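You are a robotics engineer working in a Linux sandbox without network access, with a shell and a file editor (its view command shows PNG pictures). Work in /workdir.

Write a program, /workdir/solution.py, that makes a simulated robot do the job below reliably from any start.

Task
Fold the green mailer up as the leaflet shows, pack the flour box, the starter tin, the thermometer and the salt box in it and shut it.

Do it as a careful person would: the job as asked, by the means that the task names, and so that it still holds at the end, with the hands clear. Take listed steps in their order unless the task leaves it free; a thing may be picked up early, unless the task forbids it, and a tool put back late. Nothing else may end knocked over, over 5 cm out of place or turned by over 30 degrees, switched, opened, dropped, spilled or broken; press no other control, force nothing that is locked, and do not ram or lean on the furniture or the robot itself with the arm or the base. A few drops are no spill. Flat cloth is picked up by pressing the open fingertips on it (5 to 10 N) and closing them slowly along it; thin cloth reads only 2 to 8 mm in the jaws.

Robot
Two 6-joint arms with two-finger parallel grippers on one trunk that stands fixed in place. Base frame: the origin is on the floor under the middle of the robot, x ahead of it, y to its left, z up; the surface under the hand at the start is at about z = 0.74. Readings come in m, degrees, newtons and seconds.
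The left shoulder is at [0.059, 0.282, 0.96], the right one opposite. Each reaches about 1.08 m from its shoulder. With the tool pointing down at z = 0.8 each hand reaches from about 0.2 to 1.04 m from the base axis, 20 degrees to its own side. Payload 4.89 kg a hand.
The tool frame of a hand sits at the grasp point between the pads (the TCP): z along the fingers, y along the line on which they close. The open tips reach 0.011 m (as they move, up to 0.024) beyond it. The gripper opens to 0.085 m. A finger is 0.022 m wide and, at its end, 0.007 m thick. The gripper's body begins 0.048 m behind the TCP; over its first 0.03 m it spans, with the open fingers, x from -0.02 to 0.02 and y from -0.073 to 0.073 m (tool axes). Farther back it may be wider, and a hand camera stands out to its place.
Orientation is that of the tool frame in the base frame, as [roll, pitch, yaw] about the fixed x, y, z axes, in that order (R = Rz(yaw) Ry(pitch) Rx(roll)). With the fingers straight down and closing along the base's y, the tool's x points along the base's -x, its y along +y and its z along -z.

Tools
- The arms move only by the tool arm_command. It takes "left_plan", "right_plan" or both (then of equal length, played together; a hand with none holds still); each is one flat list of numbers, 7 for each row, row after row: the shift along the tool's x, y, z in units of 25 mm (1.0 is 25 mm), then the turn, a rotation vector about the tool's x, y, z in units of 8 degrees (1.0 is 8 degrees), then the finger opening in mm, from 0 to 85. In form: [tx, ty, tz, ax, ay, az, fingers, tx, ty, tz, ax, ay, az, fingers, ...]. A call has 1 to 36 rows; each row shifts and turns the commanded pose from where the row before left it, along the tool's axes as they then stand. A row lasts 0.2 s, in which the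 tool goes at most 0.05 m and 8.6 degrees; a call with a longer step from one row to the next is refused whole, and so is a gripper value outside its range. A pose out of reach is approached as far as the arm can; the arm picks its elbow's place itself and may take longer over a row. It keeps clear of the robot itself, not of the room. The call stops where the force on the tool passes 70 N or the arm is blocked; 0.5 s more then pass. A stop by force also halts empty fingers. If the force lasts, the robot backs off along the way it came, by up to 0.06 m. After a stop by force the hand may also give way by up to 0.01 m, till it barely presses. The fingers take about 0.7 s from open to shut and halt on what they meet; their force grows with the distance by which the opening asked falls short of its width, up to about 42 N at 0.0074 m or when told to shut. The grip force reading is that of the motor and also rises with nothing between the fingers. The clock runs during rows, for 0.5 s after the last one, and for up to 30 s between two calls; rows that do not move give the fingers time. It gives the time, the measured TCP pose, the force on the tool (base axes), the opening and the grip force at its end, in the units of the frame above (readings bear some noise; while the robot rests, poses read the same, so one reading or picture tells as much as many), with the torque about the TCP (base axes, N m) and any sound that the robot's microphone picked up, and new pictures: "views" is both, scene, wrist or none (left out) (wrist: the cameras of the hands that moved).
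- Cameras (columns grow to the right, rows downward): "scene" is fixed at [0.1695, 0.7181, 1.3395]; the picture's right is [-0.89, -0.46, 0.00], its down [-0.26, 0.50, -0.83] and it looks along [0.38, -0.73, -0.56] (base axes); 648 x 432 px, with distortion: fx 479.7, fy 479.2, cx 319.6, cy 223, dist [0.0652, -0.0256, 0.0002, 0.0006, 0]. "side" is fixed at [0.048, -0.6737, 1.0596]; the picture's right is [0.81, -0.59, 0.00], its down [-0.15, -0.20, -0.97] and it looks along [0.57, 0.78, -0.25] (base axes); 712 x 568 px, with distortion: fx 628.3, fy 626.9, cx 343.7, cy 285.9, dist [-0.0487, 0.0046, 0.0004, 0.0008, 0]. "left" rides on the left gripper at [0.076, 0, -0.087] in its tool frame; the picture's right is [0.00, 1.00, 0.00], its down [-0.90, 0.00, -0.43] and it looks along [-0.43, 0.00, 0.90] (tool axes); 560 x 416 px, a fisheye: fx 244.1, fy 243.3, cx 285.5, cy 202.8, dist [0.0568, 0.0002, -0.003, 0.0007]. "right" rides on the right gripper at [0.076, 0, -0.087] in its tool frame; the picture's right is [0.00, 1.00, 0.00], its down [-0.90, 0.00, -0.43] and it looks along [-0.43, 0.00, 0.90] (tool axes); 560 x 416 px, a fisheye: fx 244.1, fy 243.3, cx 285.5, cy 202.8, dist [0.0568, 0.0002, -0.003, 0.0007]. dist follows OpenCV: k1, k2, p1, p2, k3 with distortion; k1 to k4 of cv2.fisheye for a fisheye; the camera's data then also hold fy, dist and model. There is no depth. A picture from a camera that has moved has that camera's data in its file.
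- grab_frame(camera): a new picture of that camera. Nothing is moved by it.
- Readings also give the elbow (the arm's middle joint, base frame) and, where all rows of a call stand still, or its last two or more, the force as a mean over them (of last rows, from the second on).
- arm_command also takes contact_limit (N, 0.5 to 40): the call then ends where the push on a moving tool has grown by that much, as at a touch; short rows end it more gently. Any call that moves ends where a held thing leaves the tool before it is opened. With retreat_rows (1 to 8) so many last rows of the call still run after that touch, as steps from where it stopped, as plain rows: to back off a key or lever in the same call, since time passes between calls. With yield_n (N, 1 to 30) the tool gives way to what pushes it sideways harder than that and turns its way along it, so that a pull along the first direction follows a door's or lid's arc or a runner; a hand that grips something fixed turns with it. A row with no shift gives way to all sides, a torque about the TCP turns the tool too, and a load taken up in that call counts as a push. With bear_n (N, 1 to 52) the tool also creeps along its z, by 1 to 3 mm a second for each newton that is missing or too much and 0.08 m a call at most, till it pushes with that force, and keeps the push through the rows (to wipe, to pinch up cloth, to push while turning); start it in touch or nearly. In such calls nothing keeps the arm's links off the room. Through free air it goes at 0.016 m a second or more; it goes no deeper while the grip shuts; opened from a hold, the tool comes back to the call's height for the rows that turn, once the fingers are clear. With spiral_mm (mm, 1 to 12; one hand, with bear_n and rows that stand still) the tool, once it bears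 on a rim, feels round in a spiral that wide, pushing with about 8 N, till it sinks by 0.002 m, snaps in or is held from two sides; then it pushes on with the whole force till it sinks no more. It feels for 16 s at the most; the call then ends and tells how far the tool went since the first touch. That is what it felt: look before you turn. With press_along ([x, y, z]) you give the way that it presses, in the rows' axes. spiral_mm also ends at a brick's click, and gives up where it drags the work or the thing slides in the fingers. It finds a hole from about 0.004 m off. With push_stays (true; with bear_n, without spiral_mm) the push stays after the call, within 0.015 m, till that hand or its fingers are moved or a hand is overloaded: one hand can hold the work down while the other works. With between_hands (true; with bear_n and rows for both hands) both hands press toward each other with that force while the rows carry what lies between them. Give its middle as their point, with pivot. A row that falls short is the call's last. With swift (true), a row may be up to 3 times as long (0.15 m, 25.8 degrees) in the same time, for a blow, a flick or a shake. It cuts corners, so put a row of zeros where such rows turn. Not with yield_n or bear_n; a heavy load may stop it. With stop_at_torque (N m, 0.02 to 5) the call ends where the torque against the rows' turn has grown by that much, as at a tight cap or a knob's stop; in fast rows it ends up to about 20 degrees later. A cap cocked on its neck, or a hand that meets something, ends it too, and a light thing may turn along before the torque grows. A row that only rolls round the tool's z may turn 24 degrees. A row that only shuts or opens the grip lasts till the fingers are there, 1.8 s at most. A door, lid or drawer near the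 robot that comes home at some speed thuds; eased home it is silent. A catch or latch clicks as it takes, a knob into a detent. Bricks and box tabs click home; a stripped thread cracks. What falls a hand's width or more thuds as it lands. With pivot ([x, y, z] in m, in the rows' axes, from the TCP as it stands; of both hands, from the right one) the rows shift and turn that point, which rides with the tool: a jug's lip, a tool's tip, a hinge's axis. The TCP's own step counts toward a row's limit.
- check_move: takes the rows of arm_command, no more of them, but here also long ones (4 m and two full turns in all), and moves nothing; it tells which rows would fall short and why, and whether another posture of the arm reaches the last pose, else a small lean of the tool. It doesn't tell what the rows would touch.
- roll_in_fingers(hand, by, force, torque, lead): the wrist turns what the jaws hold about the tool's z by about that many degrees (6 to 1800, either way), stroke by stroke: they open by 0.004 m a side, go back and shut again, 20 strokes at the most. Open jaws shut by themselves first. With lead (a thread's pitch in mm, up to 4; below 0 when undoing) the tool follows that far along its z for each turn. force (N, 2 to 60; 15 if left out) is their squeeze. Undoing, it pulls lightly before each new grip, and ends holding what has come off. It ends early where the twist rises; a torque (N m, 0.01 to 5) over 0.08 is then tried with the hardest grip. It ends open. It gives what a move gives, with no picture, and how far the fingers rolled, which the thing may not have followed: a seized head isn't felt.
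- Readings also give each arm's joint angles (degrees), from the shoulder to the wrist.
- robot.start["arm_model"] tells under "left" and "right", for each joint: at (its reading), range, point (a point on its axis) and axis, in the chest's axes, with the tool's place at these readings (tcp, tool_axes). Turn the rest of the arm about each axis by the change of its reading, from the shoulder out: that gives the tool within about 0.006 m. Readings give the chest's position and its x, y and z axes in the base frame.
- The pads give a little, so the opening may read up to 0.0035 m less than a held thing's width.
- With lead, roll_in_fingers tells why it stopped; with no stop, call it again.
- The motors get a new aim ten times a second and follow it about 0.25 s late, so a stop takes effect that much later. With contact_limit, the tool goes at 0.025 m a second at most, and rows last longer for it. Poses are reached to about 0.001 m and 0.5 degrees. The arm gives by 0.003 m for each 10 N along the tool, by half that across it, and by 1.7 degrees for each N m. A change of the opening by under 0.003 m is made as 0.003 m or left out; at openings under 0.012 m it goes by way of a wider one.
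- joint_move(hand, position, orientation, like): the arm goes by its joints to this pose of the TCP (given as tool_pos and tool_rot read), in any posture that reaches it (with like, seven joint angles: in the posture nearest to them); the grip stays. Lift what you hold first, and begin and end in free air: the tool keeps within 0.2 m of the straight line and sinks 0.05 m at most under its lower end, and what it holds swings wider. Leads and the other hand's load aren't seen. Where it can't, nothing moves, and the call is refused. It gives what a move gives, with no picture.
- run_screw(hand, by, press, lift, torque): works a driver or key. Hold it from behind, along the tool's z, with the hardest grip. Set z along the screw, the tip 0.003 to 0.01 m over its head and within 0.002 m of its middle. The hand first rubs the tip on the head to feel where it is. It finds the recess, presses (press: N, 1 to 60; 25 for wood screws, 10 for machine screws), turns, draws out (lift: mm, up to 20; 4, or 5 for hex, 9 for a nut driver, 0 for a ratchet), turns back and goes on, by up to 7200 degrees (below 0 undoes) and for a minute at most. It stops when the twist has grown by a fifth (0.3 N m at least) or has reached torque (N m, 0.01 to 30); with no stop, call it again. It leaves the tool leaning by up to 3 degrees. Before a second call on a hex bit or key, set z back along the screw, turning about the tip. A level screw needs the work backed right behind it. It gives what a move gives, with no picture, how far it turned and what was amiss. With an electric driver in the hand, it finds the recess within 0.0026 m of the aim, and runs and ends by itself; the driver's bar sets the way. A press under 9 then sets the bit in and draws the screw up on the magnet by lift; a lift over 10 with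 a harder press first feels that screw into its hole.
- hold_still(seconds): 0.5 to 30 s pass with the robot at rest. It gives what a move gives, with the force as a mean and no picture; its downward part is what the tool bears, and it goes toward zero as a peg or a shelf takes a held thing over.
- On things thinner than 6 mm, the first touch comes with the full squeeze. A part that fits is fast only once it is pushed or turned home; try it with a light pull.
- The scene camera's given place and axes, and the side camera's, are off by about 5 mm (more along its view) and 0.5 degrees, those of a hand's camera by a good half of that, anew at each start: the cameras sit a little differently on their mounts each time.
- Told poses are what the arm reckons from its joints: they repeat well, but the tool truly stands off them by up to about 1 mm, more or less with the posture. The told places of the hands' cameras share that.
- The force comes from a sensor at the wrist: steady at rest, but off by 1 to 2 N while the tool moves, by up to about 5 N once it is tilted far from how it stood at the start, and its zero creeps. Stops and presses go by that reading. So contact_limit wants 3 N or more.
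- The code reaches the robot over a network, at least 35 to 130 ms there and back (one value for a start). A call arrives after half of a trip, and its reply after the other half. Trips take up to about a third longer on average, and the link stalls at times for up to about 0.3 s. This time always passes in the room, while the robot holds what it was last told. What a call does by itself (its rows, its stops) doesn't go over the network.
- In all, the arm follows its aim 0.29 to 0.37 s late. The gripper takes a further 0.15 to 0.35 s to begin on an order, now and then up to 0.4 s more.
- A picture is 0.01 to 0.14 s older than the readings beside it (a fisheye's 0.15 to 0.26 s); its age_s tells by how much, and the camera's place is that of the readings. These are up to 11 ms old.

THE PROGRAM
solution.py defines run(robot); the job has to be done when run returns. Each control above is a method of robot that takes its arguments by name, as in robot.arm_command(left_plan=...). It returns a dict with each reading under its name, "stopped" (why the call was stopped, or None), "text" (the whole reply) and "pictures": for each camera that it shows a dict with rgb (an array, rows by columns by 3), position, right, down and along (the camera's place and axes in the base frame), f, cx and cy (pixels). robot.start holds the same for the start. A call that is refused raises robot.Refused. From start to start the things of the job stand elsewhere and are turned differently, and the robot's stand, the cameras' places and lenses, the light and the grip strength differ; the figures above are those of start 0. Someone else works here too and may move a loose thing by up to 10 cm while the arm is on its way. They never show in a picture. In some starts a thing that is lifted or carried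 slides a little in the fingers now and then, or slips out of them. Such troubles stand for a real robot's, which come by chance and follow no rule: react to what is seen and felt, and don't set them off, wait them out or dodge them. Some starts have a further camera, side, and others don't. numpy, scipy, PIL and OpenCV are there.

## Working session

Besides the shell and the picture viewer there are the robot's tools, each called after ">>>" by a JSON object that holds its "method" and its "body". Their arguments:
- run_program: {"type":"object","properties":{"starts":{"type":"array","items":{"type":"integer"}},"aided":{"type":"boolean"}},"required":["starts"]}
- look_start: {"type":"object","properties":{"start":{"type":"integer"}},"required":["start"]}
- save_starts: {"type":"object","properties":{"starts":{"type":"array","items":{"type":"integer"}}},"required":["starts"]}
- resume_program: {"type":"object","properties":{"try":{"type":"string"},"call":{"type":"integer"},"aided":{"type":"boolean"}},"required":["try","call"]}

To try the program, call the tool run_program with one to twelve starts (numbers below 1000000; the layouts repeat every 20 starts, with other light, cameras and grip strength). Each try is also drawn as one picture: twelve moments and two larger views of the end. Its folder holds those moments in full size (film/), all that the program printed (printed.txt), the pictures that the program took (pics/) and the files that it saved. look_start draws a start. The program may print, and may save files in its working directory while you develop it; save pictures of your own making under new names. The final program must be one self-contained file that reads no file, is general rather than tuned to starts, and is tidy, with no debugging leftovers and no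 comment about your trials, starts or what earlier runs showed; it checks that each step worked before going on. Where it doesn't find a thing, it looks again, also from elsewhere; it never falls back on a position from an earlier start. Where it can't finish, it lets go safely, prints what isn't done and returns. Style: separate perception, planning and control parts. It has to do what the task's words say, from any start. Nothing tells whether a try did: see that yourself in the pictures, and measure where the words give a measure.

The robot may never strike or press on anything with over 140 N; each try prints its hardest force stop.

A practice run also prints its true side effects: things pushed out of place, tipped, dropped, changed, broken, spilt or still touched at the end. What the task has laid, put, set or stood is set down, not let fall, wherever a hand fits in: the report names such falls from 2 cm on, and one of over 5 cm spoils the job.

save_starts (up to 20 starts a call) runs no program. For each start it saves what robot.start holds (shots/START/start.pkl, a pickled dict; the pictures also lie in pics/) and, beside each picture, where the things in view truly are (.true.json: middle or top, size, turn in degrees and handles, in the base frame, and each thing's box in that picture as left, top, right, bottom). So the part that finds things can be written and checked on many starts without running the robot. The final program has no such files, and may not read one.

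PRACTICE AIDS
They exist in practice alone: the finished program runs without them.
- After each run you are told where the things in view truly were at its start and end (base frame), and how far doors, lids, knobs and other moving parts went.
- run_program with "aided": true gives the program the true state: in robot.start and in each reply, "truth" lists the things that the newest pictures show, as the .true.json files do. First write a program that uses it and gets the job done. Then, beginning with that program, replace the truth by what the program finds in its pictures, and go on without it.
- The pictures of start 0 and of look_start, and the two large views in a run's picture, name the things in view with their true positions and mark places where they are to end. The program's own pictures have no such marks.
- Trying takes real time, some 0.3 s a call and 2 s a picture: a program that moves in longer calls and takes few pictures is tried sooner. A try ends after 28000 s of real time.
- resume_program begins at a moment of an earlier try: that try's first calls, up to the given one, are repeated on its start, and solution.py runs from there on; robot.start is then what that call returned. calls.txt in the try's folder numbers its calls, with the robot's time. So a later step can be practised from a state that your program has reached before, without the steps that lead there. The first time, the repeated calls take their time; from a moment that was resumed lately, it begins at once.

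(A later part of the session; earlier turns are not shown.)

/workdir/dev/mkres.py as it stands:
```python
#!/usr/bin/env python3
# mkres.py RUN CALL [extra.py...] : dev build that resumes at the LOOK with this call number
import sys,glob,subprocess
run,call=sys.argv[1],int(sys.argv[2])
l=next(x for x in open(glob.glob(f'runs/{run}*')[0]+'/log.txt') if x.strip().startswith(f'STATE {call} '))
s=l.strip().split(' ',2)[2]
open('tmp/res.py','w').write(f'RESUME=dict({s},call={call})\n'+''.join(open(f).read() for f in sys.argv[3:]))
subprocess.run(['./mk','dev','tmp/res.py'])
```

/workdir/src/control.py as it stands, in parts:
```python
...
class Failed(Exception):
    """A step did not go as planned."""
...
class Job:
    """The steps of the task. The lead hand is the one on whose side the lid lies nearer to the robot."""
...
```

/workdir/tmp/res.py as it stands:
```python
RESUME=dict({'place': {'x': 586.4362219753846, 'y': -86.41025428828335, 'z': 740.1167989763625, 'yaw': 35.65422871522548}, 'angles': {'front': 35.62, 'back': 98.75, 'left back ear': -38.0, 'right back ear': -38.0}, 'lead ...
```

View /workdir/runs/054_start17/film.png

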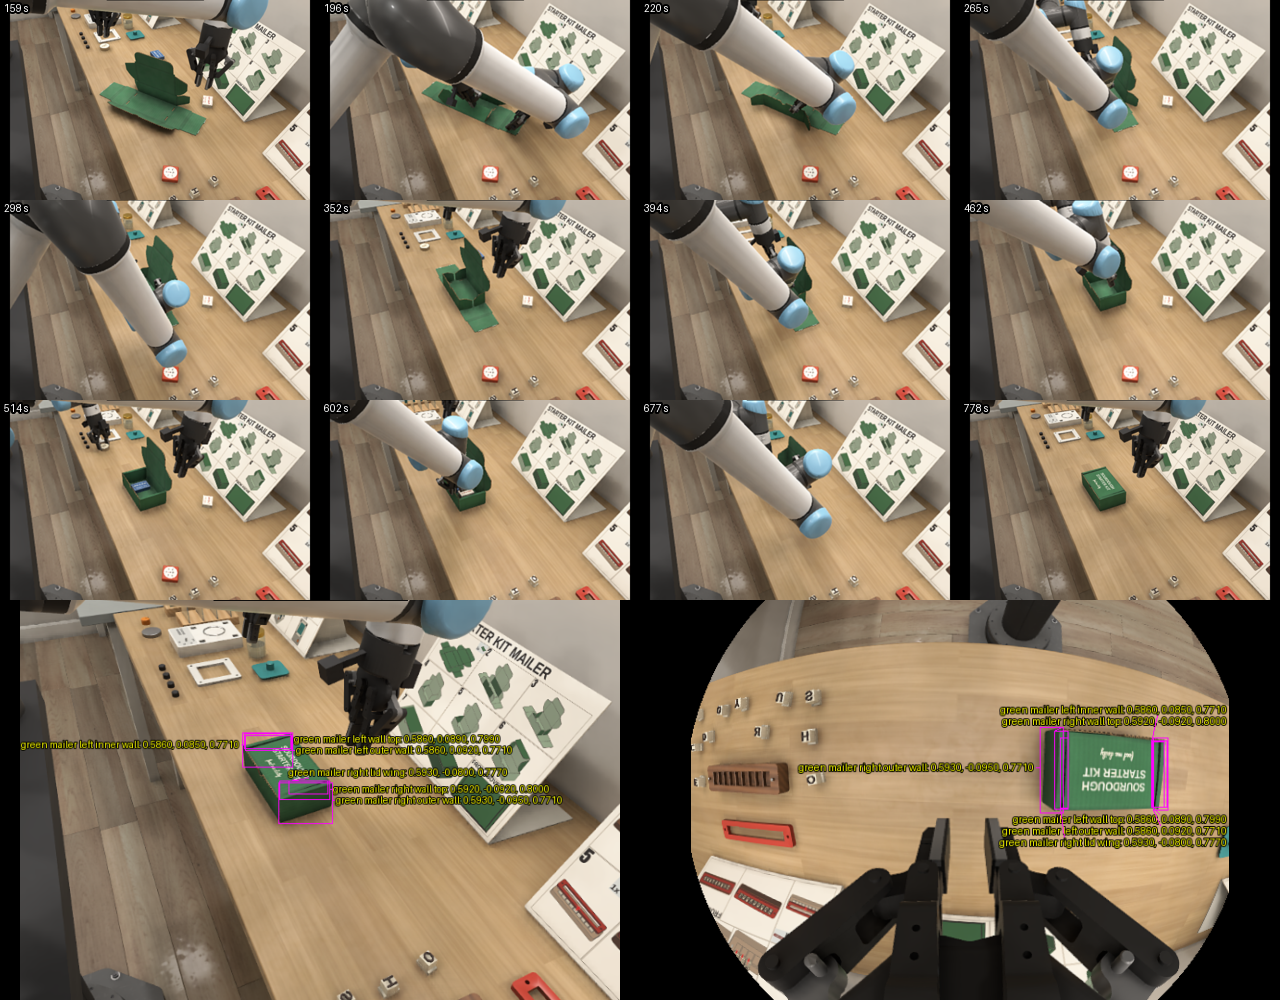

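```bash
cd /workdir && cat > tmp/x.py <<'EOF'
def fill(job): raise Failed('end')
Job.fill=fill
EOF
python3 dev/mkres.py 044_start9 158 tmp/x.py
```

```text
(no output)
```

>>> {"method": "resume_program", "body": {"try": "044_start9", "call": 158, "aided": true}}

```text
start 9: the program ran to its end; ended at 485 s after 54 calls; force stops 0; side effects: none; picture: runs/055_start9/film.png
truly, at the start (base frame, m): green mailer middle [0.635, 0.044, 0.741], turned -107.0 degrees; flour box middle [0.861, 0.242, 0.748], turned -133.0 degrees; green mailer inside top [0.639, 0.043, 0.743], turned -107.0 degrees; starter tin middle [0.601, 0.293, 0.749], turned -132.0 degrees; thermometer middle [0.574, -0.353, 0.748], turned -30.0 degrees; salt box middle [0.753, -0.315, 0.748], turned -24.0 degrees; green mailer left front ear middle [0.59, 0.177, 0.741], turned to -0.0 degrees (shut 90.0, open 0.0); green mailer front wall middle [0.556, 0.068, 0.741], turned to 0.0 degrees (shut 90.0, open 0.0); green mailer left outer wall middle [0.671, 0.161, 0.741], turned to -0.0 degrees (shut 90.0, open 0.0); green mailer right inner wall middle [0.579, -0.134, 0.741], turned to 0.0 degrees (shut 90.0, open 0.0); green mailer left wall top middle [0.681, 0.192, 0.741], turned to 0.0 degrees (shut 90.0, open 0.0); green mailer left inner wall middle [0.69, 0.222, 0.741], turned to 0.0 degrees (shut 90.0, open 0.0); green mailer right wall top middle [0.589, -0.104, 0.741], turned to 0.0 degrees (shut 90.0, open 0.0); letter s block middle [0.587, -0.47, 0.753], turned -82.0 degrees; letter h block middle [0.652, -0.475, 0.753], turned -87.0 degrees; green mailer right outer wall middle [0.598, -0.073, 0.741], turned to -0.0 degrees (shut 90.0, open 0.0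)
truly, at the end (base frame, m): green mailer middle [0.6, -0.017, 0.741], turned -91.0 degrees; flour box middle [0.861, 0.242, 0.748], turned -133.0 degrees; green mailer inside top [0.604, -0.017, 0.743], turned -91.0 degrees; starter tin middle [0.601, 0.293, 0.749], turned -132.0 degrees; thermometer middle [0.574, -0.353, 0.748], turned -30.0 degrees; salt box middle [0.753, -0.315, 0.748], turned -24.0 degrees; green mailer right lid wing middle [0.652, -0.121, 0.853], turned to 1.1 degrees (shut 90.0, open 0.0); green mailer left lid wing middle [0.655, 0.086, 0.853], turned to 0.0 degrees (shut 90.0, open 0.0); green mailer tuck flap middle [0.652, -0.017, 0.93], turned to 1.1 degrees (shut 90.0, open 0.0); green mailer right wall top middle [0.599, -0.107, 0.799], turned to 93.2 degrees (shut 90.0, open 0.0); green mailer left wall top middle [0.601, 0.074, 0.8], turned to 89.2 degrees (shut 90.0, open 0.0); green mailer right outer wall middle [0.599, -0.11, 0.771], turned to 89.5 degrees (shut 90.0, open 0.0); green mailer right back ear middle [0.629, -0.107, 0.769], turned to 89.5 degrees (shut 90.0, open 0.0); green mailer lid middle [0.653, -0.017, 0.852], turned to 0.8 degrees (shut 90.0, open 0.0); green mailer right inner wall middle [0.599, -0.103, 0.771], turned to 86.1 degrees (shut 90.0, open 0.0); green mailer left outer wall middle [0.601, 0.077, 0.771], turned to 89.5 degrees (shut 90.0, open 0.0)
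truly, parts that move: green mailer left front ear turns from 90 (shut) to 0 (open) degrees: -0 at the start, -0 to 89.5 on the way, 89.5 at the end; green mailer front wall turns from 90 (shut) to 0 (open) degrees: 0 at the start, 0 to 91.5 on the way, 89.9 at the end; green mailer left outer wall turns from 90 (shut) to 0 (open) degrees: -0 at the start, -0 to 89.9 on the way, 89.5 at the end; green mailer right inner wall turns from 90 (shut) to 0 (open) degrees: 0 at the start, 0 to 110.6 on the way, 86.1 at the end; green mailer left wall top turns from 90 (shut) to 0 (open) degrees: 0 at the start, -0.6 to 98.1 on the way, 89.2 at the end; green mailer left inner wall turns from 90 (shut) to 0 (open) degrees: 0 at the start, 0 to 110.1 on the way, 90.1 at the end; green mailer right wall top turns from 90 (shut) to 0 (open) degrees: 0 at the start, 0 to 99.4 on the way, 93.2 at the end; green mailer right outer wall turns from 90 (shut) to 0 (open) degrees: -0 at the start, -0 to 90.4 on the way, 89.5 at the end
Stopped: end. Not done: pack it, shut it.
```

```bash
cd /workdir && ./lg 055_start9 158 215 | cut -c1-170
```

```text
[159] r [  31.  -214.6  250.9] F[ 1.3 -1.1 -0.6] g19.9
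LOOK [162] t363 q [0.82] at 598.7 -15.5 -0.8 err [-0.3  0.5] -0.8 | F=92 B=93 lfe=80 lbe=80/84 rfe=80 rbe=80/84
DO [162] roll_side_wall -1
[163] l [-53.5  71.5  93.6] F[-0.5  0.5  0.5] g44.1
[164] l [-53.3  48.3  56. ] F[-0.7  0.5  0.2] g44.1
[165] l [-53.3  48.2  56. ] F[-0.5  0.8  0.8] g2.9
[168] r [ -10.2 -251.8  143.3] F[-0.9  1.3  0.7] g0.0
[169] l [-52.9  62.1  66. ] F[-0.8 -0.   1.2] g2.9 r [ -10.  -272.2   43.7] F[-0.8  1.8  1.1] g0.0
[170] r [  -9.9 -211.9   43.6] F[-2.1  1.1  0.8] g0.0
[171] l [-53.   48.1  56.3] F[0.3 0.8 1.9] g2.9
[172] r [-10.7 -74.2  81. ] F[ 0.5 -0.7  1.6] g42.8
[173] r [-10.4 -74.3  45.4] F[-0.7 -0.4  2.7] g42.8
[174] r [-10.3 -90.5  50.4] F[ 1.1 -4.8 -5.6] g9.7
[175] r [ -9.6 -89.2  42.8] F[-1.4 -5.2 17.3] g9.7
[176] r [-10.7 -89.2  41.9] F[-0.9 -0.8  0.1] g30.4
[177] r [ -1.7 -88.8 106. ] F[-0.4 -0.5 -0.7] g0.0
[178] r [ -1.6 -88.9  91.8] F[-0.1 -0.9 -0.6] g0.0
[179] ['heard: click, click']
[179] r [ -1.7 -88.8  91.9] F[ 0.  -0.3 -1.5] g0.0
[180] r [-11.2 -89.6 130.3] F[ 0.1 -0.2 -0.8] g0.0
[181] l [-52.9  48.   55.9] F[-0.7  0.7  0.3] g26.0
[182] l [-53.1  96.  131.4] F[-0.6  0.6 -0.5] g26.0
[183] l [ 29.8 215.6 251.4] F[-0.   0.5 -0.5] g19.9 r [  30.1 -214.4  250.1] F[ 0.9  0.4 -0.7] g19.9
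LOOK [186] t422 q [0.74] at 600.3 -14.6 -0.9 err [-0.   1.8] -0.4 | F=92/90 B=90 lfe=80/81 lbe=80/84 rfe=90/90 rbe=90/90 ro=90/90 rt=90/93 ri=90/86
DO [186] roll_side_wall 1
[187] r [-54.  -72.2  93.5] F[-0.   0.8 -0.3] g44.1
[188] r [-55.1 -48.2  54.5] F[-0.6  0.4 -0.3] g44.1
[189] r [-55.1 -48.3  54.5] F[-0.6  0.5 -0.3] g2.9
[192] l [-10.2 253.  144.3] F[-0.9  1.2  1.7] g0.0
[193] l [-10.6 273.2  44.4] F[-0.4  0.3  1.1] g0.0 r [-54.4 -62.8  64.4] F[-0.3  1.7  0.9] g2.9
[194] l [ -9.9 212.4  44.5] F[-1.2  1.4  0.8] g0.0
[195] r [-54.4 -48.6  55.1] F[-0.1  0.2 -0.2] g2.9
[196] l [-9.9 75.2 82.4] F[ 0.8 -0.3  2.2] g42.8
[197] l [-9.2 75.  46.5] F[ 0.1 -0.8  2.5] g42.8
[198] l [-10.2  89.5  51.6] F[-0.6 -5.3 -5.3] g9.7
[199] l [-9.7 88.7 44.2] F[-2.3 -1.6 20.7] g9.1
[200] l [-10.2  89.6  43.3] F[ 0.3 -0.4  0.5] g30.0
[201] l [ -1.2  89.7 107.2] F[ 0.  -0.8  0.2] g0.0
[202] l [-1.2 89.7 93.4] F[ 0.5 -0.2  0.8] g0.0
[203] ['heard: click, click']
[203] l [-0.8 89.9 93.5] F[ 0.8  0.  -0.1] g0.0
[204] l [-10.6  90.6 131.2] F[ 0.5 -0.4  0. ] g0.0
[205] r [-54.4 -48.9  55. ] F[0.5 0.6 0.3] g26.0
[206] r [-53.7 -96.  130.5] F[-0.9  0.9 -0.3] g26.0
[207] l [ 30.3 216.  251.3] F[-0.3  0.5 -0.9] g19.9 r [  30.2 -214.7  250.2] F[ 0.1 -0.6  0.4] g19.9
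LOOK [210] t482 q [0.69] at 600.7 -15.9 -1.1 err [0.6 0.8] -0.4 | F=91/90 B=91 lfe=90/90 lbe=90/90 lo=90/90 lt=90/89 li=90/90 rfe=90/90 rbe=90/90 ro=90/90 rt=90/93 ri=90/
Stopped: end. Not done: pack it, shut it.
[211] r [  30.9 -213.6  250.1] F[ 0.1 -1.   0.2] g19.9
```

```bash
cd /workdir && ./mk dev
```

```text
(no output)
```

>>> {"method": "run_program", "body": {"starts": [101,103,105,107,110,112,116,118]}}

```text
start 101: the program ran to its end; ended at 787 s after 369 calls; force stops 0; side effects: none; picture: runs/056_start101/film.png
truly, at the start (base frame, m): green mailer middle [0.541, -0.031, 0.741], turned -55.0 degrees; flour box middle [0.617, 0.242, 0.748], turned 71.0 degrees; green mailer inside top [0.544, -0.029, 0.743], turned -55.0 degrees; starter tin middle [0.411, 0.227, 0.749], turned 147.0 degrees; thermometer middle [0.613, -0.281, 0.748], turned -43.0 degrees; salt box middle [0.431, -0.244, 0.748], turned 23.0 degrees; green mailer left lid wing middle [0.617, 0.148, 0.741], turned to 0.0 degrees (shut 90.0, open 0.0); green mailer right inner wall middle [0.648, -0.184, 0.741], turned to 0.0 degrees (shut 90.0, open 0.0); green mailer right wall top middle [0.629, -0.158, 0.741], turned to 0.0 degrees (shut 90.0, open 0.0); green mailer tuck flap middle [0.739, 0.108, 0.741], turned to -0.0 degrees (shut 90.0, open 0.0); green mailer left back ear middle [0.542, 0.109, 0.741], turned to 0.0 degrees (shut 90.0, open 0.0); letter o block middle [0.572, -0.415, 0.753], turned -170.0 degrees; green mailer right outer wall middle [0.611, -0.132, 0.741], turned to -0.0 degrees (shut 90.0, open 0.0); green mailer lid middle [0.675, 0.063, 0.741], turned to -0.0 degrees (shut 90.0, open 0.0); mailer leaflet middle [0.89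, 0.103, 0.873], turned -82.0 degrees; green mailer right front ear middle [0.539, -0.171, 0.741], turned to -0.0 degrees (shut 90.0, open 0.0)
truly, at the end (base frame, m): green mailer middle [0.586, 0.012, 0.741], turned -89.0 degrees; flour box middle [0.588, 0.049, 0.751], turned -179.0 degrees; green mailer inside top [0.59, 0.012, 0.743], turned -89.0 degrees; starter tin middle [0.586, 0.053, 0.769], turned 148.0 degrees; thermometer middle [0.589, -0.017, 0.751], turned 1.0 degrees; salt box middle [0.585, -0.017, 0.768], turned 2.0 degrees; green mailer left wall top middle [0.584, 0.103, 0.8], turned to 90.2 degrees (shut 90.0, open 0.0); green mailer right wall top middle [0.588, -0.078, 0.799], turned to 91.8 degrees (shut 90.0, open 0.0); green mailer left outer wall middle [0.584, 0.106, 0.771], turned to 89.5 degrees (shut 90.0, open 0.0); green mailer right outer wall middle [0.588, -0.081, 0.771], turned to 89.5 degrees (shut 90.0, open 0.0); green mailer left back ear middle [0.614, 0.103, 0.769], turned to 89.5 degrees (shut 90.0, open 0.0); green mailer right back ear middle [0.618, -0.077, 0.769], turned to 89.5 degrees (shut 90.0, open 0.0); green mailer left lid wing middle [0.586, 0.09, 0.777], turned to 100.6 degrees (shut 90.0, open 0.0); green mailer right lid wing middle [0.589, -0.066, 0.777], turned to 101.1 degrees (shut 90.0, open 0.0); green mailer left inner wall middle [0.584, 0.099, 0.771], turned to 89.1 degrees (shut 90.0, open 0.0); green mailer right inner wall middle [0.588, -0.074, 0.771], turned to 87.5 degrees (shut 90.0, open 0.0)
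truly, parts that move: green mailer left lid wing turns from 90 (shut) to 0 (open) degrees: 0 at the start, 0 to 168.5 on the way, 100.6 at the end; green mailer right inner wall turns from 90 (shut) to 0 (open) degrees: 0 at the start, 0 to 109.5 on the way, 87.5 at the end; green mailer right wall top turns from 90 (shut) to 0 (open) degrees: 0 at the start, -0.8 to 98.7 on the way, 91.8 at the end; green mailer tuck flap turns from 90 (shut) to 0 (open) degrees: -0 at the start, -0 to 100.1 on the way, 88 at the end; green mailer left back ear turns from 90 (shut) to 0 (open) degrees: 0 at the start, -73.5 to 147.2 on the way, 89.5 at the end; green mailer right outer wall turns from 90 (shut) to 0 (open) degrees: -0 at the start, -0 to 90 on the way, 89.5 at the end; green mailer lid turns from 90 (shut) to 0 (open) degrees: -0 at the start, -5.4 to 91.5 on the way, 91.5 at the end; green mailer right front ear turns from 90 (shut) to 0 (open) degrees: -0 at the start, -71.6 to 146.6 on the way, 89.5 at the end
The mailer is folded, packed and shut.

start 103: the program ran to its end; ended at 807 s after 376 calls; force stops 0; side effects: none; picture: runs/056_start103/film.png
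truly, at the start (base frame, m): green mailer middle [0.565, 0.069, 0.741], turned -104.0 degrees; flour box middle [0.829, 0.209, 0.748], turned -154.0 degrees; green mailer inside top [0.569, 0.068, 0.743], turned -104.0 degrees; starter tin middle [0.522, 0.322, 0.749], turned -66.0 degrees; thermometer middle [0.686, -0.211, 0.748], turned -141.0 degrees; salt box middle [0.548, -0.249, 0.748], turned -168.0 degrees; green mailer right inner wall middle [0.521, -0.112, 0.741], turned to 0.0 degrees (shut 90.0, open 0.0); green mailer right wall top middle [0.528, -0.081, 0.741], turned to 0.0 degrees (shut 90.0, open 0.0); green mailer right outer wall middle [0.536, -0.05, 0.741], turned to -0.0 degrees (shut 90.0, open 0.0); green mailer right back ear middle [0.617, -0.061, 0.741], turned to 0.0 degrees (shut 90.0, open 0.0); green mailer right front ear middle [0.459, -0.021, 0.741], turned to -0.0 degrees (shut 90.0, open 0.0); letter s block middle [0.537, -0.42, 0.753], turned -82.0 degrees; green mailer left inner wall middle [0.61, 0.251, 0.741], turned to 0.0 degrees (shut 90.0, open 0.0); green mailer left wall top middle [0.602, 0.22, 0.741], turned to 0.0 degrees (shut 90.0, open 0.0); letter h block middle [0.602, -0.425, 0.753], turned -87.0 degrees; green mailer right lid wing middle [0.701, -0.07, 0.741], turned to 0.0 degrees (shut 90.0, open 0.0)
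truly, at the end (base frame, m): green mailer middle [0.621, 0.01, 0.741], turned -89.0 degrees; flour box middle [0.62, 0.041, 0.751], turned -179.0 degrees; green mailer inside top [0.625, 0.01, 0.743], turned -89.0 degrees; starter tin middle [0.62, 0.045, 0.769], turned -64.0 degrees; thermometer middle [0.62, -0.023, 0.751], turned -179.0 degrees; salt box middle [0.62, -0.023, 0.768], turned -179.0 degrees; green mailer right wall top middle [0.623, -0.081, 0.8], turned to 90.2 degrees (shut 90.0, open 0.0); green mailer left wall top middle [0.62, 0.1, 0.799], turned to 93.0 degrees (shut 90.0, open 0.0); green mailer right outer wall middle [0.623, -0.084, 0.771], turned to 89.5 degrees (shut 90.0, open 0.0); green mailer left outer wall middle [0.62, 0.103, 0.771], turned to 89.5 degrees (shut 90.0, open 0.0); green mailer right back ear middle [0.653, -0.08, 0.769], turned to 89.5 degrees (shut 90.0, open 0.0); green mailer left back ear middle [0.65, 0.1, 0.769], turned to 89.5 degrees (shut 90.0, open 0.0); green mailer right lid wing middle [0.624, -0.069, 0.777], turned to 99.8 degrees (shut 90.0, open 0.0); green mailer left lid wing middle [0.621, 0.088, 0.777], turned to 100.3 degrees (shut 90.0, open 0.0); green mailer right inner wall middle [0.623, -0.077, 0.771], turned to 89.1 degrees (shut 90.0, open 0.0); green mailer left inner wall middle [0.62, 0.096, 0.771], turned to 86.3 degrees (shut 90.0, open 0.0)
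truly, parts that move: green mailer right inner wall turns from 90 (shut) to 0 (open) degrees: 0 at the start, 0 to 110.5 on the way, 89.1 at the end; green mailer right wall top turns from 90 (shut) to 0 (open) degrees: 0 at the start, 0 to 98.1 on the way, 90.2 at the end; green mailer right outer wall turns from 90 (shut) to 0 (open) degrees: -0 at the start, -0 to 90 on the way, 89.5 at the end; green mailer right back ear turns from 90 (shut) to 0 (open) degrees: 0 at the start, -73.2 to 149.6 on the way, 89.5 at the end; green mailer right front ear turns from 90 (shut) to 0 (open) degrees: -0 at the start, -69.4 to 149.2 on the way, 89.5 at the end; green mailer left inner wall turns from 90 (shut) to 0 (open) degrees: 0 at the start, 0 to 110.3 on the way, 86.3 at the end; green mailer left wall top turns from 90 (shut) to 0 (open) degrees: 0 at the start, -0.8 to 98.3 on the way, 93 at the end; green mailer right lid wing turns from 90 (shut) to 0 (open) degrees: 0 at the start, 0 to 167.8 on the way, 99.8 at the end
The mailer is folded, packed and shut.

start 105: the program ran to its end; ended at 781 s after 390 calls; force stops 0; side effects: none; picture: runs/056_start105/film.png
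truly, at the start (base frame, m): green mailer middle [0.472, -0.103, 0.741], turned -120.0 degrees; flour box middle [0.605, 0.179, 0.748], turned -83.0 degrees; green mailer inside top [0.475, -0.105, 0.743], turned -120.0 degrees; starter tin middle [0.5, 0.181, 0.749], turned -81.0 degrees; thermometer middle [0.547, -0.456, 0.748], turned 9.0 degrees; salt box middle [0.404, -0.379, 0.748], turned -89.0 degrees; green mailer left inner wall middle [0.566, 0.058, 0.741], turned to 0.0 degrees (shut 90.0, open 0.0); green mailer left wall top middle [0.55, 0.031, 0.741], turned to 0.0 degrees (shut 90.0, open 0.0); green mailer left outer wall middle [0.534, 0.003, 0.741], turned to -0.0 degrees (shut 90.0, open 0.0); green mailer left back ear middle [0.6, -0.046, 0.741], turned to 0.0 degrees (shut 90.0, open 0.0); warmer lid middle [0.637, 0.38, 0.755], turned -90.0 degrees; green mailer left front ear middle [0.459, 0.036, 0.741], turned to -0.0 degrees (shut 90.0, open 0.0); mailer leaflet middle [0.855, -0.211, 0.873], turned -98.0 degrees; green mailer right lid wing middle [0.562, -0.275, 0.741], turned to 0.0 degrees (shut 90.0, open 0.0); green mailer tuck flap middle [0.681, -0.225, 0.741], turned to -0.0 degrees (shut 90.0, open 0.0); green mailer left lid wing middle [0.666, -0.097, 0.741], turned to 0.0 degrees (shut 90.0, open 0.0)
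truly, at the end (base frame, m): green mailer middle [0.59, -0.086, 0.741], turned -90.0 degrees; flour box middle [0.591, -0.054, 0.751], turned 0.0 degrees; green mailer inside top [0.594, -0.086, 0.743], turned -90.0 degrees; starter tin middle [0.591, -0.051, 0.769], turned -73.0 degrees; thermometer middle [0.59, -0.12, 0.751], turned 0.0 degrees; salt box middle [0.591, -0.12, 0.768], turned -1.0 degrees; green mailer right wall top middle [0.589, -0.176, 0.8], turned to 89.6 degrees (shut 90.0, open 0.0); green mailer left wall top middle [0.59, 0.004, 0.799], turned to 92.5 degrees (shut 90.0, open 0.0); green mailer right outer wall middle [0.589, -0.179, 0.771], turned to 89.5 degrees (shut 90.0, open 0.0); green mailer left outer wall middle [0.59, 0.008, 0.771], turned to 89.5 degrees (shut 90.0, open 0.0); green mailer right back ear middle [0.62, -0.176, 0.769], turned to 89.5 degrees (shut 90.0, open 0.0); green mailer left back ear middle [0.621, 0.004, 0.769], turned to 89.5 degrees (shut 90.0, open 0.0); green mailer right lid wing middle [0.591, -0.164, 0.777], turned to 99.5 degrees (shut 90.0, open 0.0); green mailer left lid wing middle [0.592, -0.008, 0.778], turned to 102.1 degrees (shut 90.0, open 0.0); green mailer right inner wall middle [0.589, -0.172, 0.771], turned to 89.7 degrees (shut 90.0, open 0.0); green mailer left inner wall middle [0.59, 0.001, 0.771], turned to 86.8 degrees (shut 90.0, open 0.0)
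truly, parts that move: green mailer left inner wall turns from 90 (shut) to 0 (open) degrees: 0 at the start, 0 to 109.3 on the way, 86.8 at the end; green mailer left wall top turns from 90 (shut) to 0 (open) degrees: 0 at the start, -0.8 to 98.6 on the way, 92.5 at the end; green mailer left outer wall turns from 90 (shut) to 0 (open) degrees: -0 at the start, -0 to 90.4 on the way, 89.5 at the end; green mailer left back ear turns from 90 (shut) to 0 (open) degrees: 0 at the start, -74.9 to 153.1 on the way, 89.5 at the end; green mailer left front ear turns from 90 (shut) to 0 (open) degrees: -0 at the start, -69.1 to 147.4 on the way, 89.5 at the end; green mailer right lid wing turns from 90 (shut) to 0 (open) degrees: 0 at the start, 0 to 165.9 on the way, 99.5 at the end; green mailer tuck flap turns from 90 (shut) to 0 (open) degrees: -0 at the start, -0 to 100.1 on the way, 88 at the end; green mailer left lid wing turns from 90 (shut) to 0 (open) degrees: 0 at the start, 0 to 170.2 on the way, 102.1 at the end
FAILED [246] pack: the thing left the fingers
The mailer is folded, packed and shut.

start 107: the program ran to its end; ended at 785 s after 377 calls; force stops 0; side effects: none; picture: runs/056_start107/film.png
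truly, at the start (base frame, m): green mailer middle [0.63, -0.059, 0.741], turned -57.0 degrees; flour box middle [0.751, 0.212, 0.748], turned 155.0 degrees; green mailer inside top [0.634, -0.057, 0.743], turned -57.0 degrees; starter tin middle [0.578, 0.237, 0.749], turned -50.0 degrees; thermometer middle [0.679, -0.295, 0.748], turned 82.0 degrees; salt box middle [0.709, -0.402, 0.748], turned -162.0 degrees; green mailer left back ear middle [0.638, 0.081, 0.741], turned to 0.0 degrees (shut 90.0, open 0.0); green mailer left inner wall middle [0.53, 0.098, 0.741], turned to 0.0 degrees (shut 90.0, open 0.0); green mailer left wall top middle [0.547, 0.071, 0.741], turned to 0.0 degrees (shut 90.0, open 0.0); green mailer left outer wall middle [0.564, 0.044, 0.741], turned to -0.0 degrees (shut 90.0, open 0.0); green mailer left lid wing middle [0.714, 0.117, 0.741], turned to 0.0 degrees (shut 90.0, open 0.0); green mailer left front ear middle [0.5, -0.007, 0.741], turned to -0.0 degrees (shut 90.0, open 0.0); green mailer back wall middle [0.7, -0.014, 0.741], turned to -0.0 degrees (shut 90.0, open 0.0); green mailer lid middle [0.769, 0.03, 0.741], turned to -0.0 degrees (shut 90.0, open 0.0); green mailer front wall middle [0.561, -0.104, 0.741], turned to 0.0 degrees (shut 90.0, open 0.0); green mailer tuck flap middle [0.834, 0.072, 0.741], turned to -0.0 degrees (shut 90.0, open 0.0)
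truly, at the end (base frame, m): green mailer middle [0.602, 0.021, 0.741], turned -89.0 degrees; flour box middle [0.602, 0.059, 0.751], turned -180.0 degrees; green mailer inside top [0.606, 0.021, 0.743], turned -89.0 degrees; starter tin middle [0.601, 0.063, 0.769], turned -37.0 degrees; thermometer middle [0.603, -0.007, 0.751], turned 91.0 degrees; salt box middle [0.604, -0.009, 0.768], turned -179.0 degrees; green mailer left wall top middle [0.601, 0.111, 0.799], turned to 92.3 degrees (shut 90.0, open 0.0); green mailer right wall top middle [0.603, -0.069, 0.799], turned to 92.9 degrees (shut 90.0, open 0.0); green mailer left outer wall middle [0.601, 0.115, 0.771], turned to 89.5 degrees (shut 90.0, open 0.0); green mailer right outer wall middle [0.603, -0.072, 0.771], turned to 89.5 degrees (shut 90.0, open 0.0); green mailer left back ear middle [0.631, 0.112, 0.769], turned to 89.5 degrees (shut 90.0, open 0.0); green mailer left lid wing middle [0.602, 0.099, 0.777], turned to 100.9 degrees (shut 90.0, open 0.0); green mailer right back ear middle [0.633, -0.069, 0.769], turned to 89.5 degrees (shut 90.0, open 0.0); green mailer right lid wing middle [0.604, -0.056, 0.777], turned to 101.6 degrees (shut 90.0, open 0.0); green mailer left inner wall middle [0.601, 0.108, 0.771], turned to 87.0 degrees (shut 90.0, open 0.0); green mailer right inner wall middle [0.603, -0.065, 0.771], turned to 86.3 degrees (shut 90.0, open 0.0)
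truly, parts that move: green mailer left back ear turns from 90 (shut) to 0 (open) degrees: 0 at the start, -73.1 to 151.2 on the way, 89.5 at the end; green mailer left inner wall turns from 90 (shut) to 0 (open) degrees: 0 at the start, 0 to 110.5 on the way, 87 at the end; green mailer left wall top turns from 90 (shut) to 0 (open) degrees: 0 at the start, 0 to 99 on the way, 92.3 at the end; green mailer left outer wall turns from 90 (shut) to 0 (open) degrees: -0 at the start, -0 to 90.1 on the way, 89.5 at the end; green mailer left lid wing turns from 90 (shut) to 0 (open) degrees: 0 at the start, 0 to 168.3 on the way, 100.9 at the end; green mailer left front ear turns from 90 (shut) to 0 (open) degrees: -0 at the start, -68.4 to 150.6 on the way, 89.5 at the end; green mailer back wall turns from 90 (shut) to 0 (open) degrees: -0 at the start, -0 to 160.7 on the way, 89.9 at the end; green mailer lid turns from 90 (shut) to 0 (open) degrees: -0 at the start, -4.7 to 91.4 on the way, 91.4 at the end
The mailer is folded, packed and shut.

start 110: the program ran to its end; ended at 873 s after 400 calls; force stops 0; side effects: none; picture: runs/056_start110/film.png
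truly, at the start (base frame, m): green mailer middle [0.537, -0.067, 0.741], turned -98.0 degrees; flour box middle [0.8, 0.175, 0.748], turned 128.0 degrees; green mailer inside top [0.541, -0.068, 0.743], turned -98.0 degrees; starter tin middle [0.605, 0.344, 0.749], turned -12.0 degrees; thermometer middle [0.689, -0.289, 0.748], turned -23.0 degrees; salt box middle [0.823, -0.267, 0.748], turned -43.0 degrees; letter o block middle [0.672, -0.465, 0.753], turned -170.0 degrees; letter h block middle [0.602, -0.475, 0.753], turned -87.0 degrees; green mailer left inner wall middle [0.562, 0.117, 0.741], turned to 0.0 degrees (shut 90.0, open 0.0); green mailer left wall top middle [0.558, 0.086, 0.741], turned to 0.0 degrees (shut 90.0, open 0.0); letter s block middle [0.537, -0.47, 0.753], turned -82.0 degrees; green mailer left outer wall middle [0.553, 0.054, 0.741], turned to -0.0 degrees (shut 90.0, open 0.0); green mailer right lid wing middle [0.686, -0.192, 0.741], turned to 0.0 degrees (shut 90.0, open 0.0); green mailer right back ear middle [0.602, -0.191, 0.741], turned to 0.0 degrees (shut 90.0, open 0.0); green mailer left front ear middle [0.471, 0.056, 0.741], turned to -0.0 degrees (shut 90.0, open 0.0); green mailer right inner wall middle [0.511, -0.252, 0.741], turned to 0.0 degrees (shut 90.0, open 0.0)
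truly, at the end (base frame, m): green mailer middle [0.604, -0.002, 0.741], turned -86.0 degrees; flour box middle [0.605, 0.032, 0.751], turned -176.0 degrees; green mailer inside top [0.608, -0.002, 0.743], turned -86.0 degrees; starter tin middle [0.602, 0.035, 0.769], turned -7.0 degrees; thermometer middle [0.605, -0.035, 0.751], turned 4.0 degrees; salt box middle [0.605, -0.035, 0.768], turned 4.0 degrees; green mailer right wall top middle [0.61, -0.092, 0.799], turned to 91.6 degrees (shut 90.0, open 0.0); green mailer left wall top middle [0.598, 0.088, 0.799], turned to 92.4 degrees (shut 90.0, open 0.0); green mailer right outer wall middle [0.61, -0.096, 0.771], turned to 89.5 degrees (shut 90.0, open 0.0); green mailer left outer wall middle [0.598, 0.091, 0.771], turned to 89.5 degrees (shut 90.0, open 0.0); green mailer right back ear middle [0.64, -0.09, 0.769], turned to 89.5 degrees (shut 90.0, open 0.0); green mailer left back ear middle [0.628, 0.089, 0.769], turned to 89.5 degrees (shut 90.0, open 0.0); green mailer right lid wing middle [0.61, -0.08, 0.777], turned to 101.0 degrees (shut 90.0, open 0.0); green mailer left lid wing middle [0.6, 0.075, 0.777], turned to 102.0 degrees (shut 90.0, open 0.0); green mailer right inner wall middle [0.61, -0.089, 0.771], turned to 87.7 degrees (shut 90.0, open 0.0); green mailer left inner wall middle [0.598, 0.084, 0.771], turned to 86.9 degrees (shut 90.0, open 0.0)
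truly, parts that move: green mailer left inner wall turns from 90 (shut) to 0 (open) degrees: 0 at the start, 0 to 110.2 on the way, 86.9 at the end; green mailer left wall top turns from 90 (shut) to 0 (open) degrees: 0 at the start, -0.9 to 98.9 on the way, 92.4 at the end; green mailer left outer wall turns from 90 (shut) to 0 (open) degrees: -0 at the start, -0.1 to 90.2 on the way, 89.5 at the end; green mailer right lid wing turns from 90 (shut) to 0 (open) degrees: 0 at the start, 0 to 168.5 on the way, 101 at the end; green mailer right back ear turns from 90 (shut) to 0 (open) degrees: 0 at the start, -75.3 to 147.6 on the way, 89.5 at the end; green mailer left front ear turns from 90 (shut) to 0 (open) degrees: -0 at the start, -67.7 to 147.5 on the way, 89.5 at the end; green mailer right inner wall turns from 90 (shut) to 0 (open) degrees: 0 at the start, 0 to 110.6 on the way, 87.7 at the end; green mailer right wall top turns from 90 (shut) to 0 (open) degrees: 0 at the start, 0 to 98.2 on the way, 91.6 at the end
FAILED [199] roll_side_wall: the side wall does not fold flat
The mailer is folded, packed and shut.

start 112: the program ran to its end; ended at 730 s after 419 calls; force stops 0; side effects: none; picture: runs/056_start112/film.png
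truly, at the start (base frame, m): green mailer middle [0.458, 0.007, 0.741], turned -94.0 degrees; flour box middle [0.681, 0.211, 0.748], turned -172.0 degrees; green mailer inside top [0.462, 0.006, 0.743], turned -94.0 degrees; starter tin middle [0.499, 0.291, 0.749], turned 22.0 degrees; thermometer middle [0.447, -0.337, 0.748], turned -156.0 degrees; salt box middle [0.708, -0.146, 0.748], turned -160.0 degrees; green mailer left inner wall middle [0.472, 0.193, 0.741], turned to 0.0 degrees (shut 90.0, open 0.0); green mailer left wall top middle [0.469, 0.161, 0.741], turned to 0.0 degrees (shut 90.0, open 0.0); green mailer left back ear middle [0.548, 0.114, 0.741], turned to 0.0 degrees (shut 90.0, open 0.0); green mailer left outer wall middle [0.467, 0.129, 0.741], turned to -0.0 degrees (shut 90.0, open 0.0); green mailer left lid wing middle [0.63, 0.097, 0.741], turned to 0.0 degrees (shut 90.0, open 0.0); green mailer left front ear middle [0.385, 0.126, 0.741], turned to -0.0 degrees (shut 90.0, open 0.0); green mailer right back ear middle [0.531, -0.113, 0.741], turned to 0.0 degrees (shut 90.0, open 0.0); green mailer back wall middle [0.541, 0.001, 0.741], turned to -0.0 degrees (shut 90.0, open 0.0); post cap middle [0.417, 0.454, 0.746], turned -90.0 degrees; green mailer right lid wing middle [0.615, -0.108, 0.741], turned to 0.0 degrees (shut 90.0, open 0.0)
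truly, at the end (base frame, m): green mailer middle [0.565, 0.028, 0.741], turned -92.0 degrees; flour box middle [0.567, 0.062, 0.751], turned 178.0 degrees; green mailer inside top [0.569, 0.028, 0.743], turned -92.0 degrees; starter tin middle [0.567, 0.066, 0.769], turned 23.0 degrees; thermometer middle [0.566, -0.004, 0.751], turned 179.0 degrees; salt box middle [0.703, -0.06, 0.748], turned -165.0 degrees; green mailer left lid wing middle [0.622, 0.13, 0.853], turned to 0.1 degrees (shut 90.0, open 0.0); green mailer right lid wing middle [0.616, -0.077, 0.853], turned to 1.1 degrees (shut 90.0, open 0.0); green mailer tuck flap middle [0.619, 0.026, 0.93], turned to 1.1 degrees (shut 90.0, open 0.0); green mailer left wall top middle [0.567, 0.118, 0.799], turned to 92.8 degrees (shut 90.0, open 0.0); green mailer right wall top middle [0.562, -0.062, 0.8], turned to 89.9 degrees (shut 90.0, open 0.0); green mailer left outer wall middle [0.568, 0.121, 0.771], turned to 89.5 degrees (shut 90.0, open 0.0); green mailer left back ear middle [0.598, 0.117, 0.769], turned to 89.5 degrees (shut 90.0, open 0.0); green mailer right outer wall middle [0.562, -0.066, 0.771], turned to 89.5 degrees (shut 90.0, open 0.0); green mailer right back ear middle [0.593, -0.063, 0.769], turned to 89.5 degrees (shut 90.0, open 0.0); green mailer left inner wall middle [0.567, 0.114, 0.771], turned to 86.5 degrees (shut 90.0, open 0.0)
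truly, parts that move: green mailer left inner wall turns from 90 (shut) to 0 (open) degrees: 0 at the start, 0 to 110.8 on the way, 86.5 at the end; green mailer left wall top turns from 90 (shut) to 0 (open) degrees: 0 at the start, -0.9 to 99 on the way, 92.8 at the end; green mailer left back ear turns from 90 (shut) to 0 (open) degrees: 0 at the start, -75.2 to 154.4 on the way, 89.5 at the end; green mailer left outer wall turns from 90 (shut) to 0 (open) degrees: -0 at the start, -0.2 to 90.2 on the way, 89.5 at the end; green mailer left lid wing turns from 90 (shut) to 0 (open) degrees: 0 at the start, 0 to 0.1 on the way, 0.1 at the end; green mailer left front ear turns from 90 (shut) to 0 (open) degrees: -0 at the start, -70.7 to 146.1 on the way, 89.5 at the end; green mailer right back ear turns from 90 (shut) to 0 (open) degrees: 0 at the start, -75.2 to 148.5 on the way, 89.5 at the end; green mailer back wall turns from 90 (shut) to 0 (open) degrees: -0 at the start, -0 to 161.4 on the way, 89.3 at the end
FAILED [311] pack: the salt box is not to be seen within reach
FAILED [345] pack: the salt box is not to be seen within reach
FAILED [379] pack: the salt box is not to be seen within reach
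FAILED [413] pack: the salt box is not to be seen within reach
Stopped: could not pack the salt box (the salt box is not to be seen within reach). Not done: pack it, shut it.

start 116: the program ran to its end; ended at 849 s after 392 calls; force stops 0; side effects: none; picture: runs/056_start116/film.png
truly, at the start (base frame, m): green mailer middle [0.692, -0.007, 0.741], turned -121.0 degrees; flour box middle [0.653, 0.217, 0.748], turned -10.0 degrees; green mailer inside top [0.696, -0.009, 0.743], turned -121.0 degrees; starter tin middle [0.57, 0.33, 0.749], turned 137.0 degrees; thermometer middle [0.606, -0.296, 0.748], turned 50.0 degrees; salt box middle [0.783, -0.337, 0.748], turned -45.0 degrees; green mailer right inner wall middle [0.597, -0.167, 0.741], turned to 0.0 degrees (shut 90.0, open 0.0); green mailer right wall top middle [0.614, -0.14, 0.741], turned to 0.0 degrees (shut 90.0, open 0.0); green mailer left front ear middle [0.68, 0.133, 0.741], turned to -0.0 degrees (shut 90.0, open 0.0); green mailer front wall middle [0.621, 0.035, 0.741], turned to 0.0 degrees (shut 90.0, open 0.0); green mailer right outer wall middle [0.63, -0.112, 0.741], turned to -0.0 degrees (shut 90.0, open 0.0); green mailer right front ear middle [0.564, -0.063, 0.741], turned to -0.0 degrees (shut 90.0, open 0.0); green mailer right back ear middle [0.705, -0.146, 0.741], turned to 0.0 degrees (shut 90.0, open 0.0); green mailer left outer wall middle [0.754, 0.099, 0.741], turned to -0.0 degrees (shut 90.0, open 0.0); green mailer left wall top middle [0.771, 0.127, 0.741], turned to 0.0 degrees (shut 90.0, open 0.0); post cap middle [0.567, 0.404, 0.746], turned -90.0 degrees
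truly, at the end (base frame, m): green mailer middle [0.661, -0.047, 0.741], turned -103.0 degrees; flour box middle [0.67, -0.013, 0.751], turned -14.0 degrees; green mailer inside top [0.665, -0.048, 0.743], turned -103.0 degrees; starter tin middle [0.671, -0.009, 0.769], turned 137.0 degrees; thermometer middle [0.657, -0.078, 0.751], turned 77.0 degrees; salt box middle [0.654, -0.078, 0.768], turned -14.0 degrees; green mailer right wall top middle [0.641, -0.135, 0.799], turned to 92.2 degrees (shut 90.0, open 0.0); green mailer left wall top middle [0.682, 0.04, 0.8], turned to 85.3 degrees (shut 90.0, open 0.0); green mailer right outer wall middle [0.64, -0.138, 0.771], turned to 89.5 degrees (shut 90.0, open 0.0); green mailer right back ear middle [0.67, -0.142, 0.769], turned to 89.5 degrees (shut 90.0, open 0.0); green mailer right lid wing middle [0.645, -0.124, 0.777], turned to 101.3 degrees (shut 90.0, open 0.0); green mailer left outer wall middle [0.683, 0.044, 0.771], turned to 89.5 degrees (shut 90.0, open 0.0); green mailer left back ear middle [0.712, 0.033, 0.769], turned to 89.5 degrees (shut 90.0, open 0.0); green mailer right inner wall middle [0.642, -0.132, 0.771], turned to 87.1 degrees (shut 90.0, open 0.0); green mailer left lid wing middle [0.681, 0.028, 0.777], turned to 101.4 degrees (shut 90.0, open 0.0); green mailer left inner wall middle [0.681, 0.037, 0.772], turned to 93.9 degrees (shut 90.0, open 0.0)
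truly, parts that move: green mailer right inner wall turns from 90 (shut) to 0 (open) degrees: 0 at the start, 0 to 110.7 on the way, 87.1 at the end; green mailer right wall top turns from 90 (shut) to 0 (open) degrees: 0 at the start, 0 to 99.1 on the way, 92.2 at the end; green mailer left front ear turns from 90 (shut) to 0 (open) degrees: -0 at the start, -66.7 to 145.1 on the way, 89.5 at the end; green mailer front wall turns from 90 (shut) to 0 (open) degrees: 0 at the start, 0 to 159 on the way, 89.8 at the end; green mailer right outer wall turns from 90 (shut) to 0 (open) degrees: -0 at the start, -0 to 90.1 on the way, 89.5 at the end; green mailer right front ear turns from 90 (shut) to 0 (open) degrees: -0 at the start, -66.7 to 150.9 on the way, 89.5 at the end; green mailer right back ear turns from 90 (shut) to 0 (open) degrees: 0 at the start, -74.5 to 147.7 on the way, 89.5 at the end; green mailer left outer wall turns from 90 (shut) to 0 (open) degrees: -0 at the start, -0.3 to 89.9 on the way, 89.5 at the end
FAILED [36] crease_front: the edge of the front wall was not felt
The mailer is folded, packed and shut.

start 118: the program ran to its end; ended at 789 s after 376 calls; force stops 0; side effects: none; picture: runs/056_start118/film.png
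truly, at the start (base frame, m): green mailer middle [0.577, -0.027, 0.741], turned -48.0 degrees; flour box middle [0.762, 0.298, 0.748], turned -152.0 degrees; green mailer inside top [0.58, -0.024, 0.743], turned -48.0 degrees; starter tin middle [0.528, 0.289, 0.749], turned 89.0 degrees; thermometer middle [0.701, -0.29, 0.748], turned 23.0 degrees; salt box middle [0.502, -0.243, 0.748], turned 154.0 degrees; green mailer right inner wall middle [0.702, -0.166, 0.741], turned to 0.0 degrees (shut 90.0, open 0.0); green mailer right wall top middle [0.681, -0.142, 0.741], turned to 0.0 degrees (shut 90.0, open 0.0); green mailer right front ear middle [0.592, -0.166, 0.741], turned to -0.0 degrees (shut 90.0, open 0.0); green mailer right outer wall middle [0.659, -0.118, 0.741], turned to -0.0 degrees (shut 90.0, open 0.0); green mailer right back ear middle [0.714, -0.057, 0.741], turned to 0.0 degrees (shut 90.0, open 0.0); green mailer front wall middle [0.516, -0.082, 0.741], turned to 0.0 degrees (shut 90.0, open 0.0); green mailer left back ear middle [0.562, 0.112, 0.741], turned to 0.0 degrees (shut 90.0, open 0.0); green mailer left inner wall middle [0.453, 0.112, 0.741], turned to 0.0 degrees (shut 90.0, open 0.0); green mailer left lid wing middle [0.631, 0.16, 0.741], turned to 0.0 degrees (shut 90.0, open 0.0); green mailer left wall top middle [0.474, 0.089, 0.741], turned to 0.0 degrees (shut 90.0, open 0.0)
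truly, at the end (base frame, m): green mailer middle [0.598, -0.006, 0.741], turned -90.0 degrees; flour box middle [0.597, 0.031, 0.751], turned -180.0 degrees; green mailer inside top [0.602, -0.006, 0.743], turned -90.0 degrees; starter tin middle [0.596, 0.035, 0.769], turned 89.0 degrees; thermometer middle [0.599, -0.035, 0.751], turned 0.0 degrees; salt box middle [0.6, -0.034, 0.768], turned 179.0 degrees; green mailer left wall top middle [0.598, 0.085, 0.8], turned to 89.4 degrees (shut 90.0, open 0.0); green mailer right wall top middle [0.598, -0.096, 0.799], turned to 92.7 degrees (shut 90.0, open 0.0); green mailer left outer wall middle [0.598, 0.088, 0.771], turned to 89.5 degrees (shut 90.0, open 0.0); green mailer left back ear middle [0.628, 0.084, 0.769], turned to 89.5 degrees (shut 90.0, open 0.0); green mailer right outer wall middle [0.598, -0.099, 0.771], turned to 89.5 degrees (shut 90.0, open 0.0); green mailer left lid wing middle [0.599, 0.072, 0.777], turned to 101.4 degrees (shut 90.0, open 0.0); green mailer left inner wall middle [0.598, 0.081, 0.771], turned to 89.9 degrees (shut 90.0, open 0.0); green mailer right back ear middle [0.628, -0.096, 0.769], turned to 89.5 degrees (shut 90.0, open 0.0); green mailer right lid wing middle [0.599, -0.083, 0.778], turned to 101.9 degrees (shut 90.0, open 0.0); green mailer right inner wall middle [0.598, -0.092, 0.771], turned to 86.6 degrees (shut 90.0, open 0.0)
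truly, parts that move: green mailer right inner wall turns from 90 (shut) to 0 (open) degrees: 0 at the start, 0 to 108.8 on the way, 86.6 at the end; green mailer right wall top turns from 90 (shut) to 0 (open) degrees: 0 at the start, -0.9 to 99.3 on the way, 92.7 at the end; green mailer right front ear turns from 90 (shut) to 0 (open) degrees: -0 at the start, -69.9 to 146.8 on the way, 89.5 at the end; green mailer right outer wall turns from 90 (shut) to 0 (open) degrees: -0 at the start, -0 to 90.3 on the way, 89.5 at the end; green mailer right back ear turns from 90 (shut) to 0 (open) degrees: 0 at the start, -74.9 to 152.1 on the way, 89.5 at the end; green mailer front wall turns from 90 (shut) to 0 (open) degrees: 0 at the start, 0 to 160 on the way, 89.6 at the end; green mailer left back ear turns from 90 (shut) to 0 (open) degrees: 0 at the start, -74.9 to 147.1 on the way, 89.5 at the end; green mailer left inner wall turns from 90 (shut) to 0 (open) degrees: 0 at the start, 0 to 109.7 on the way, 89.9 at the end
The mailer is folded, packed and shut.
```

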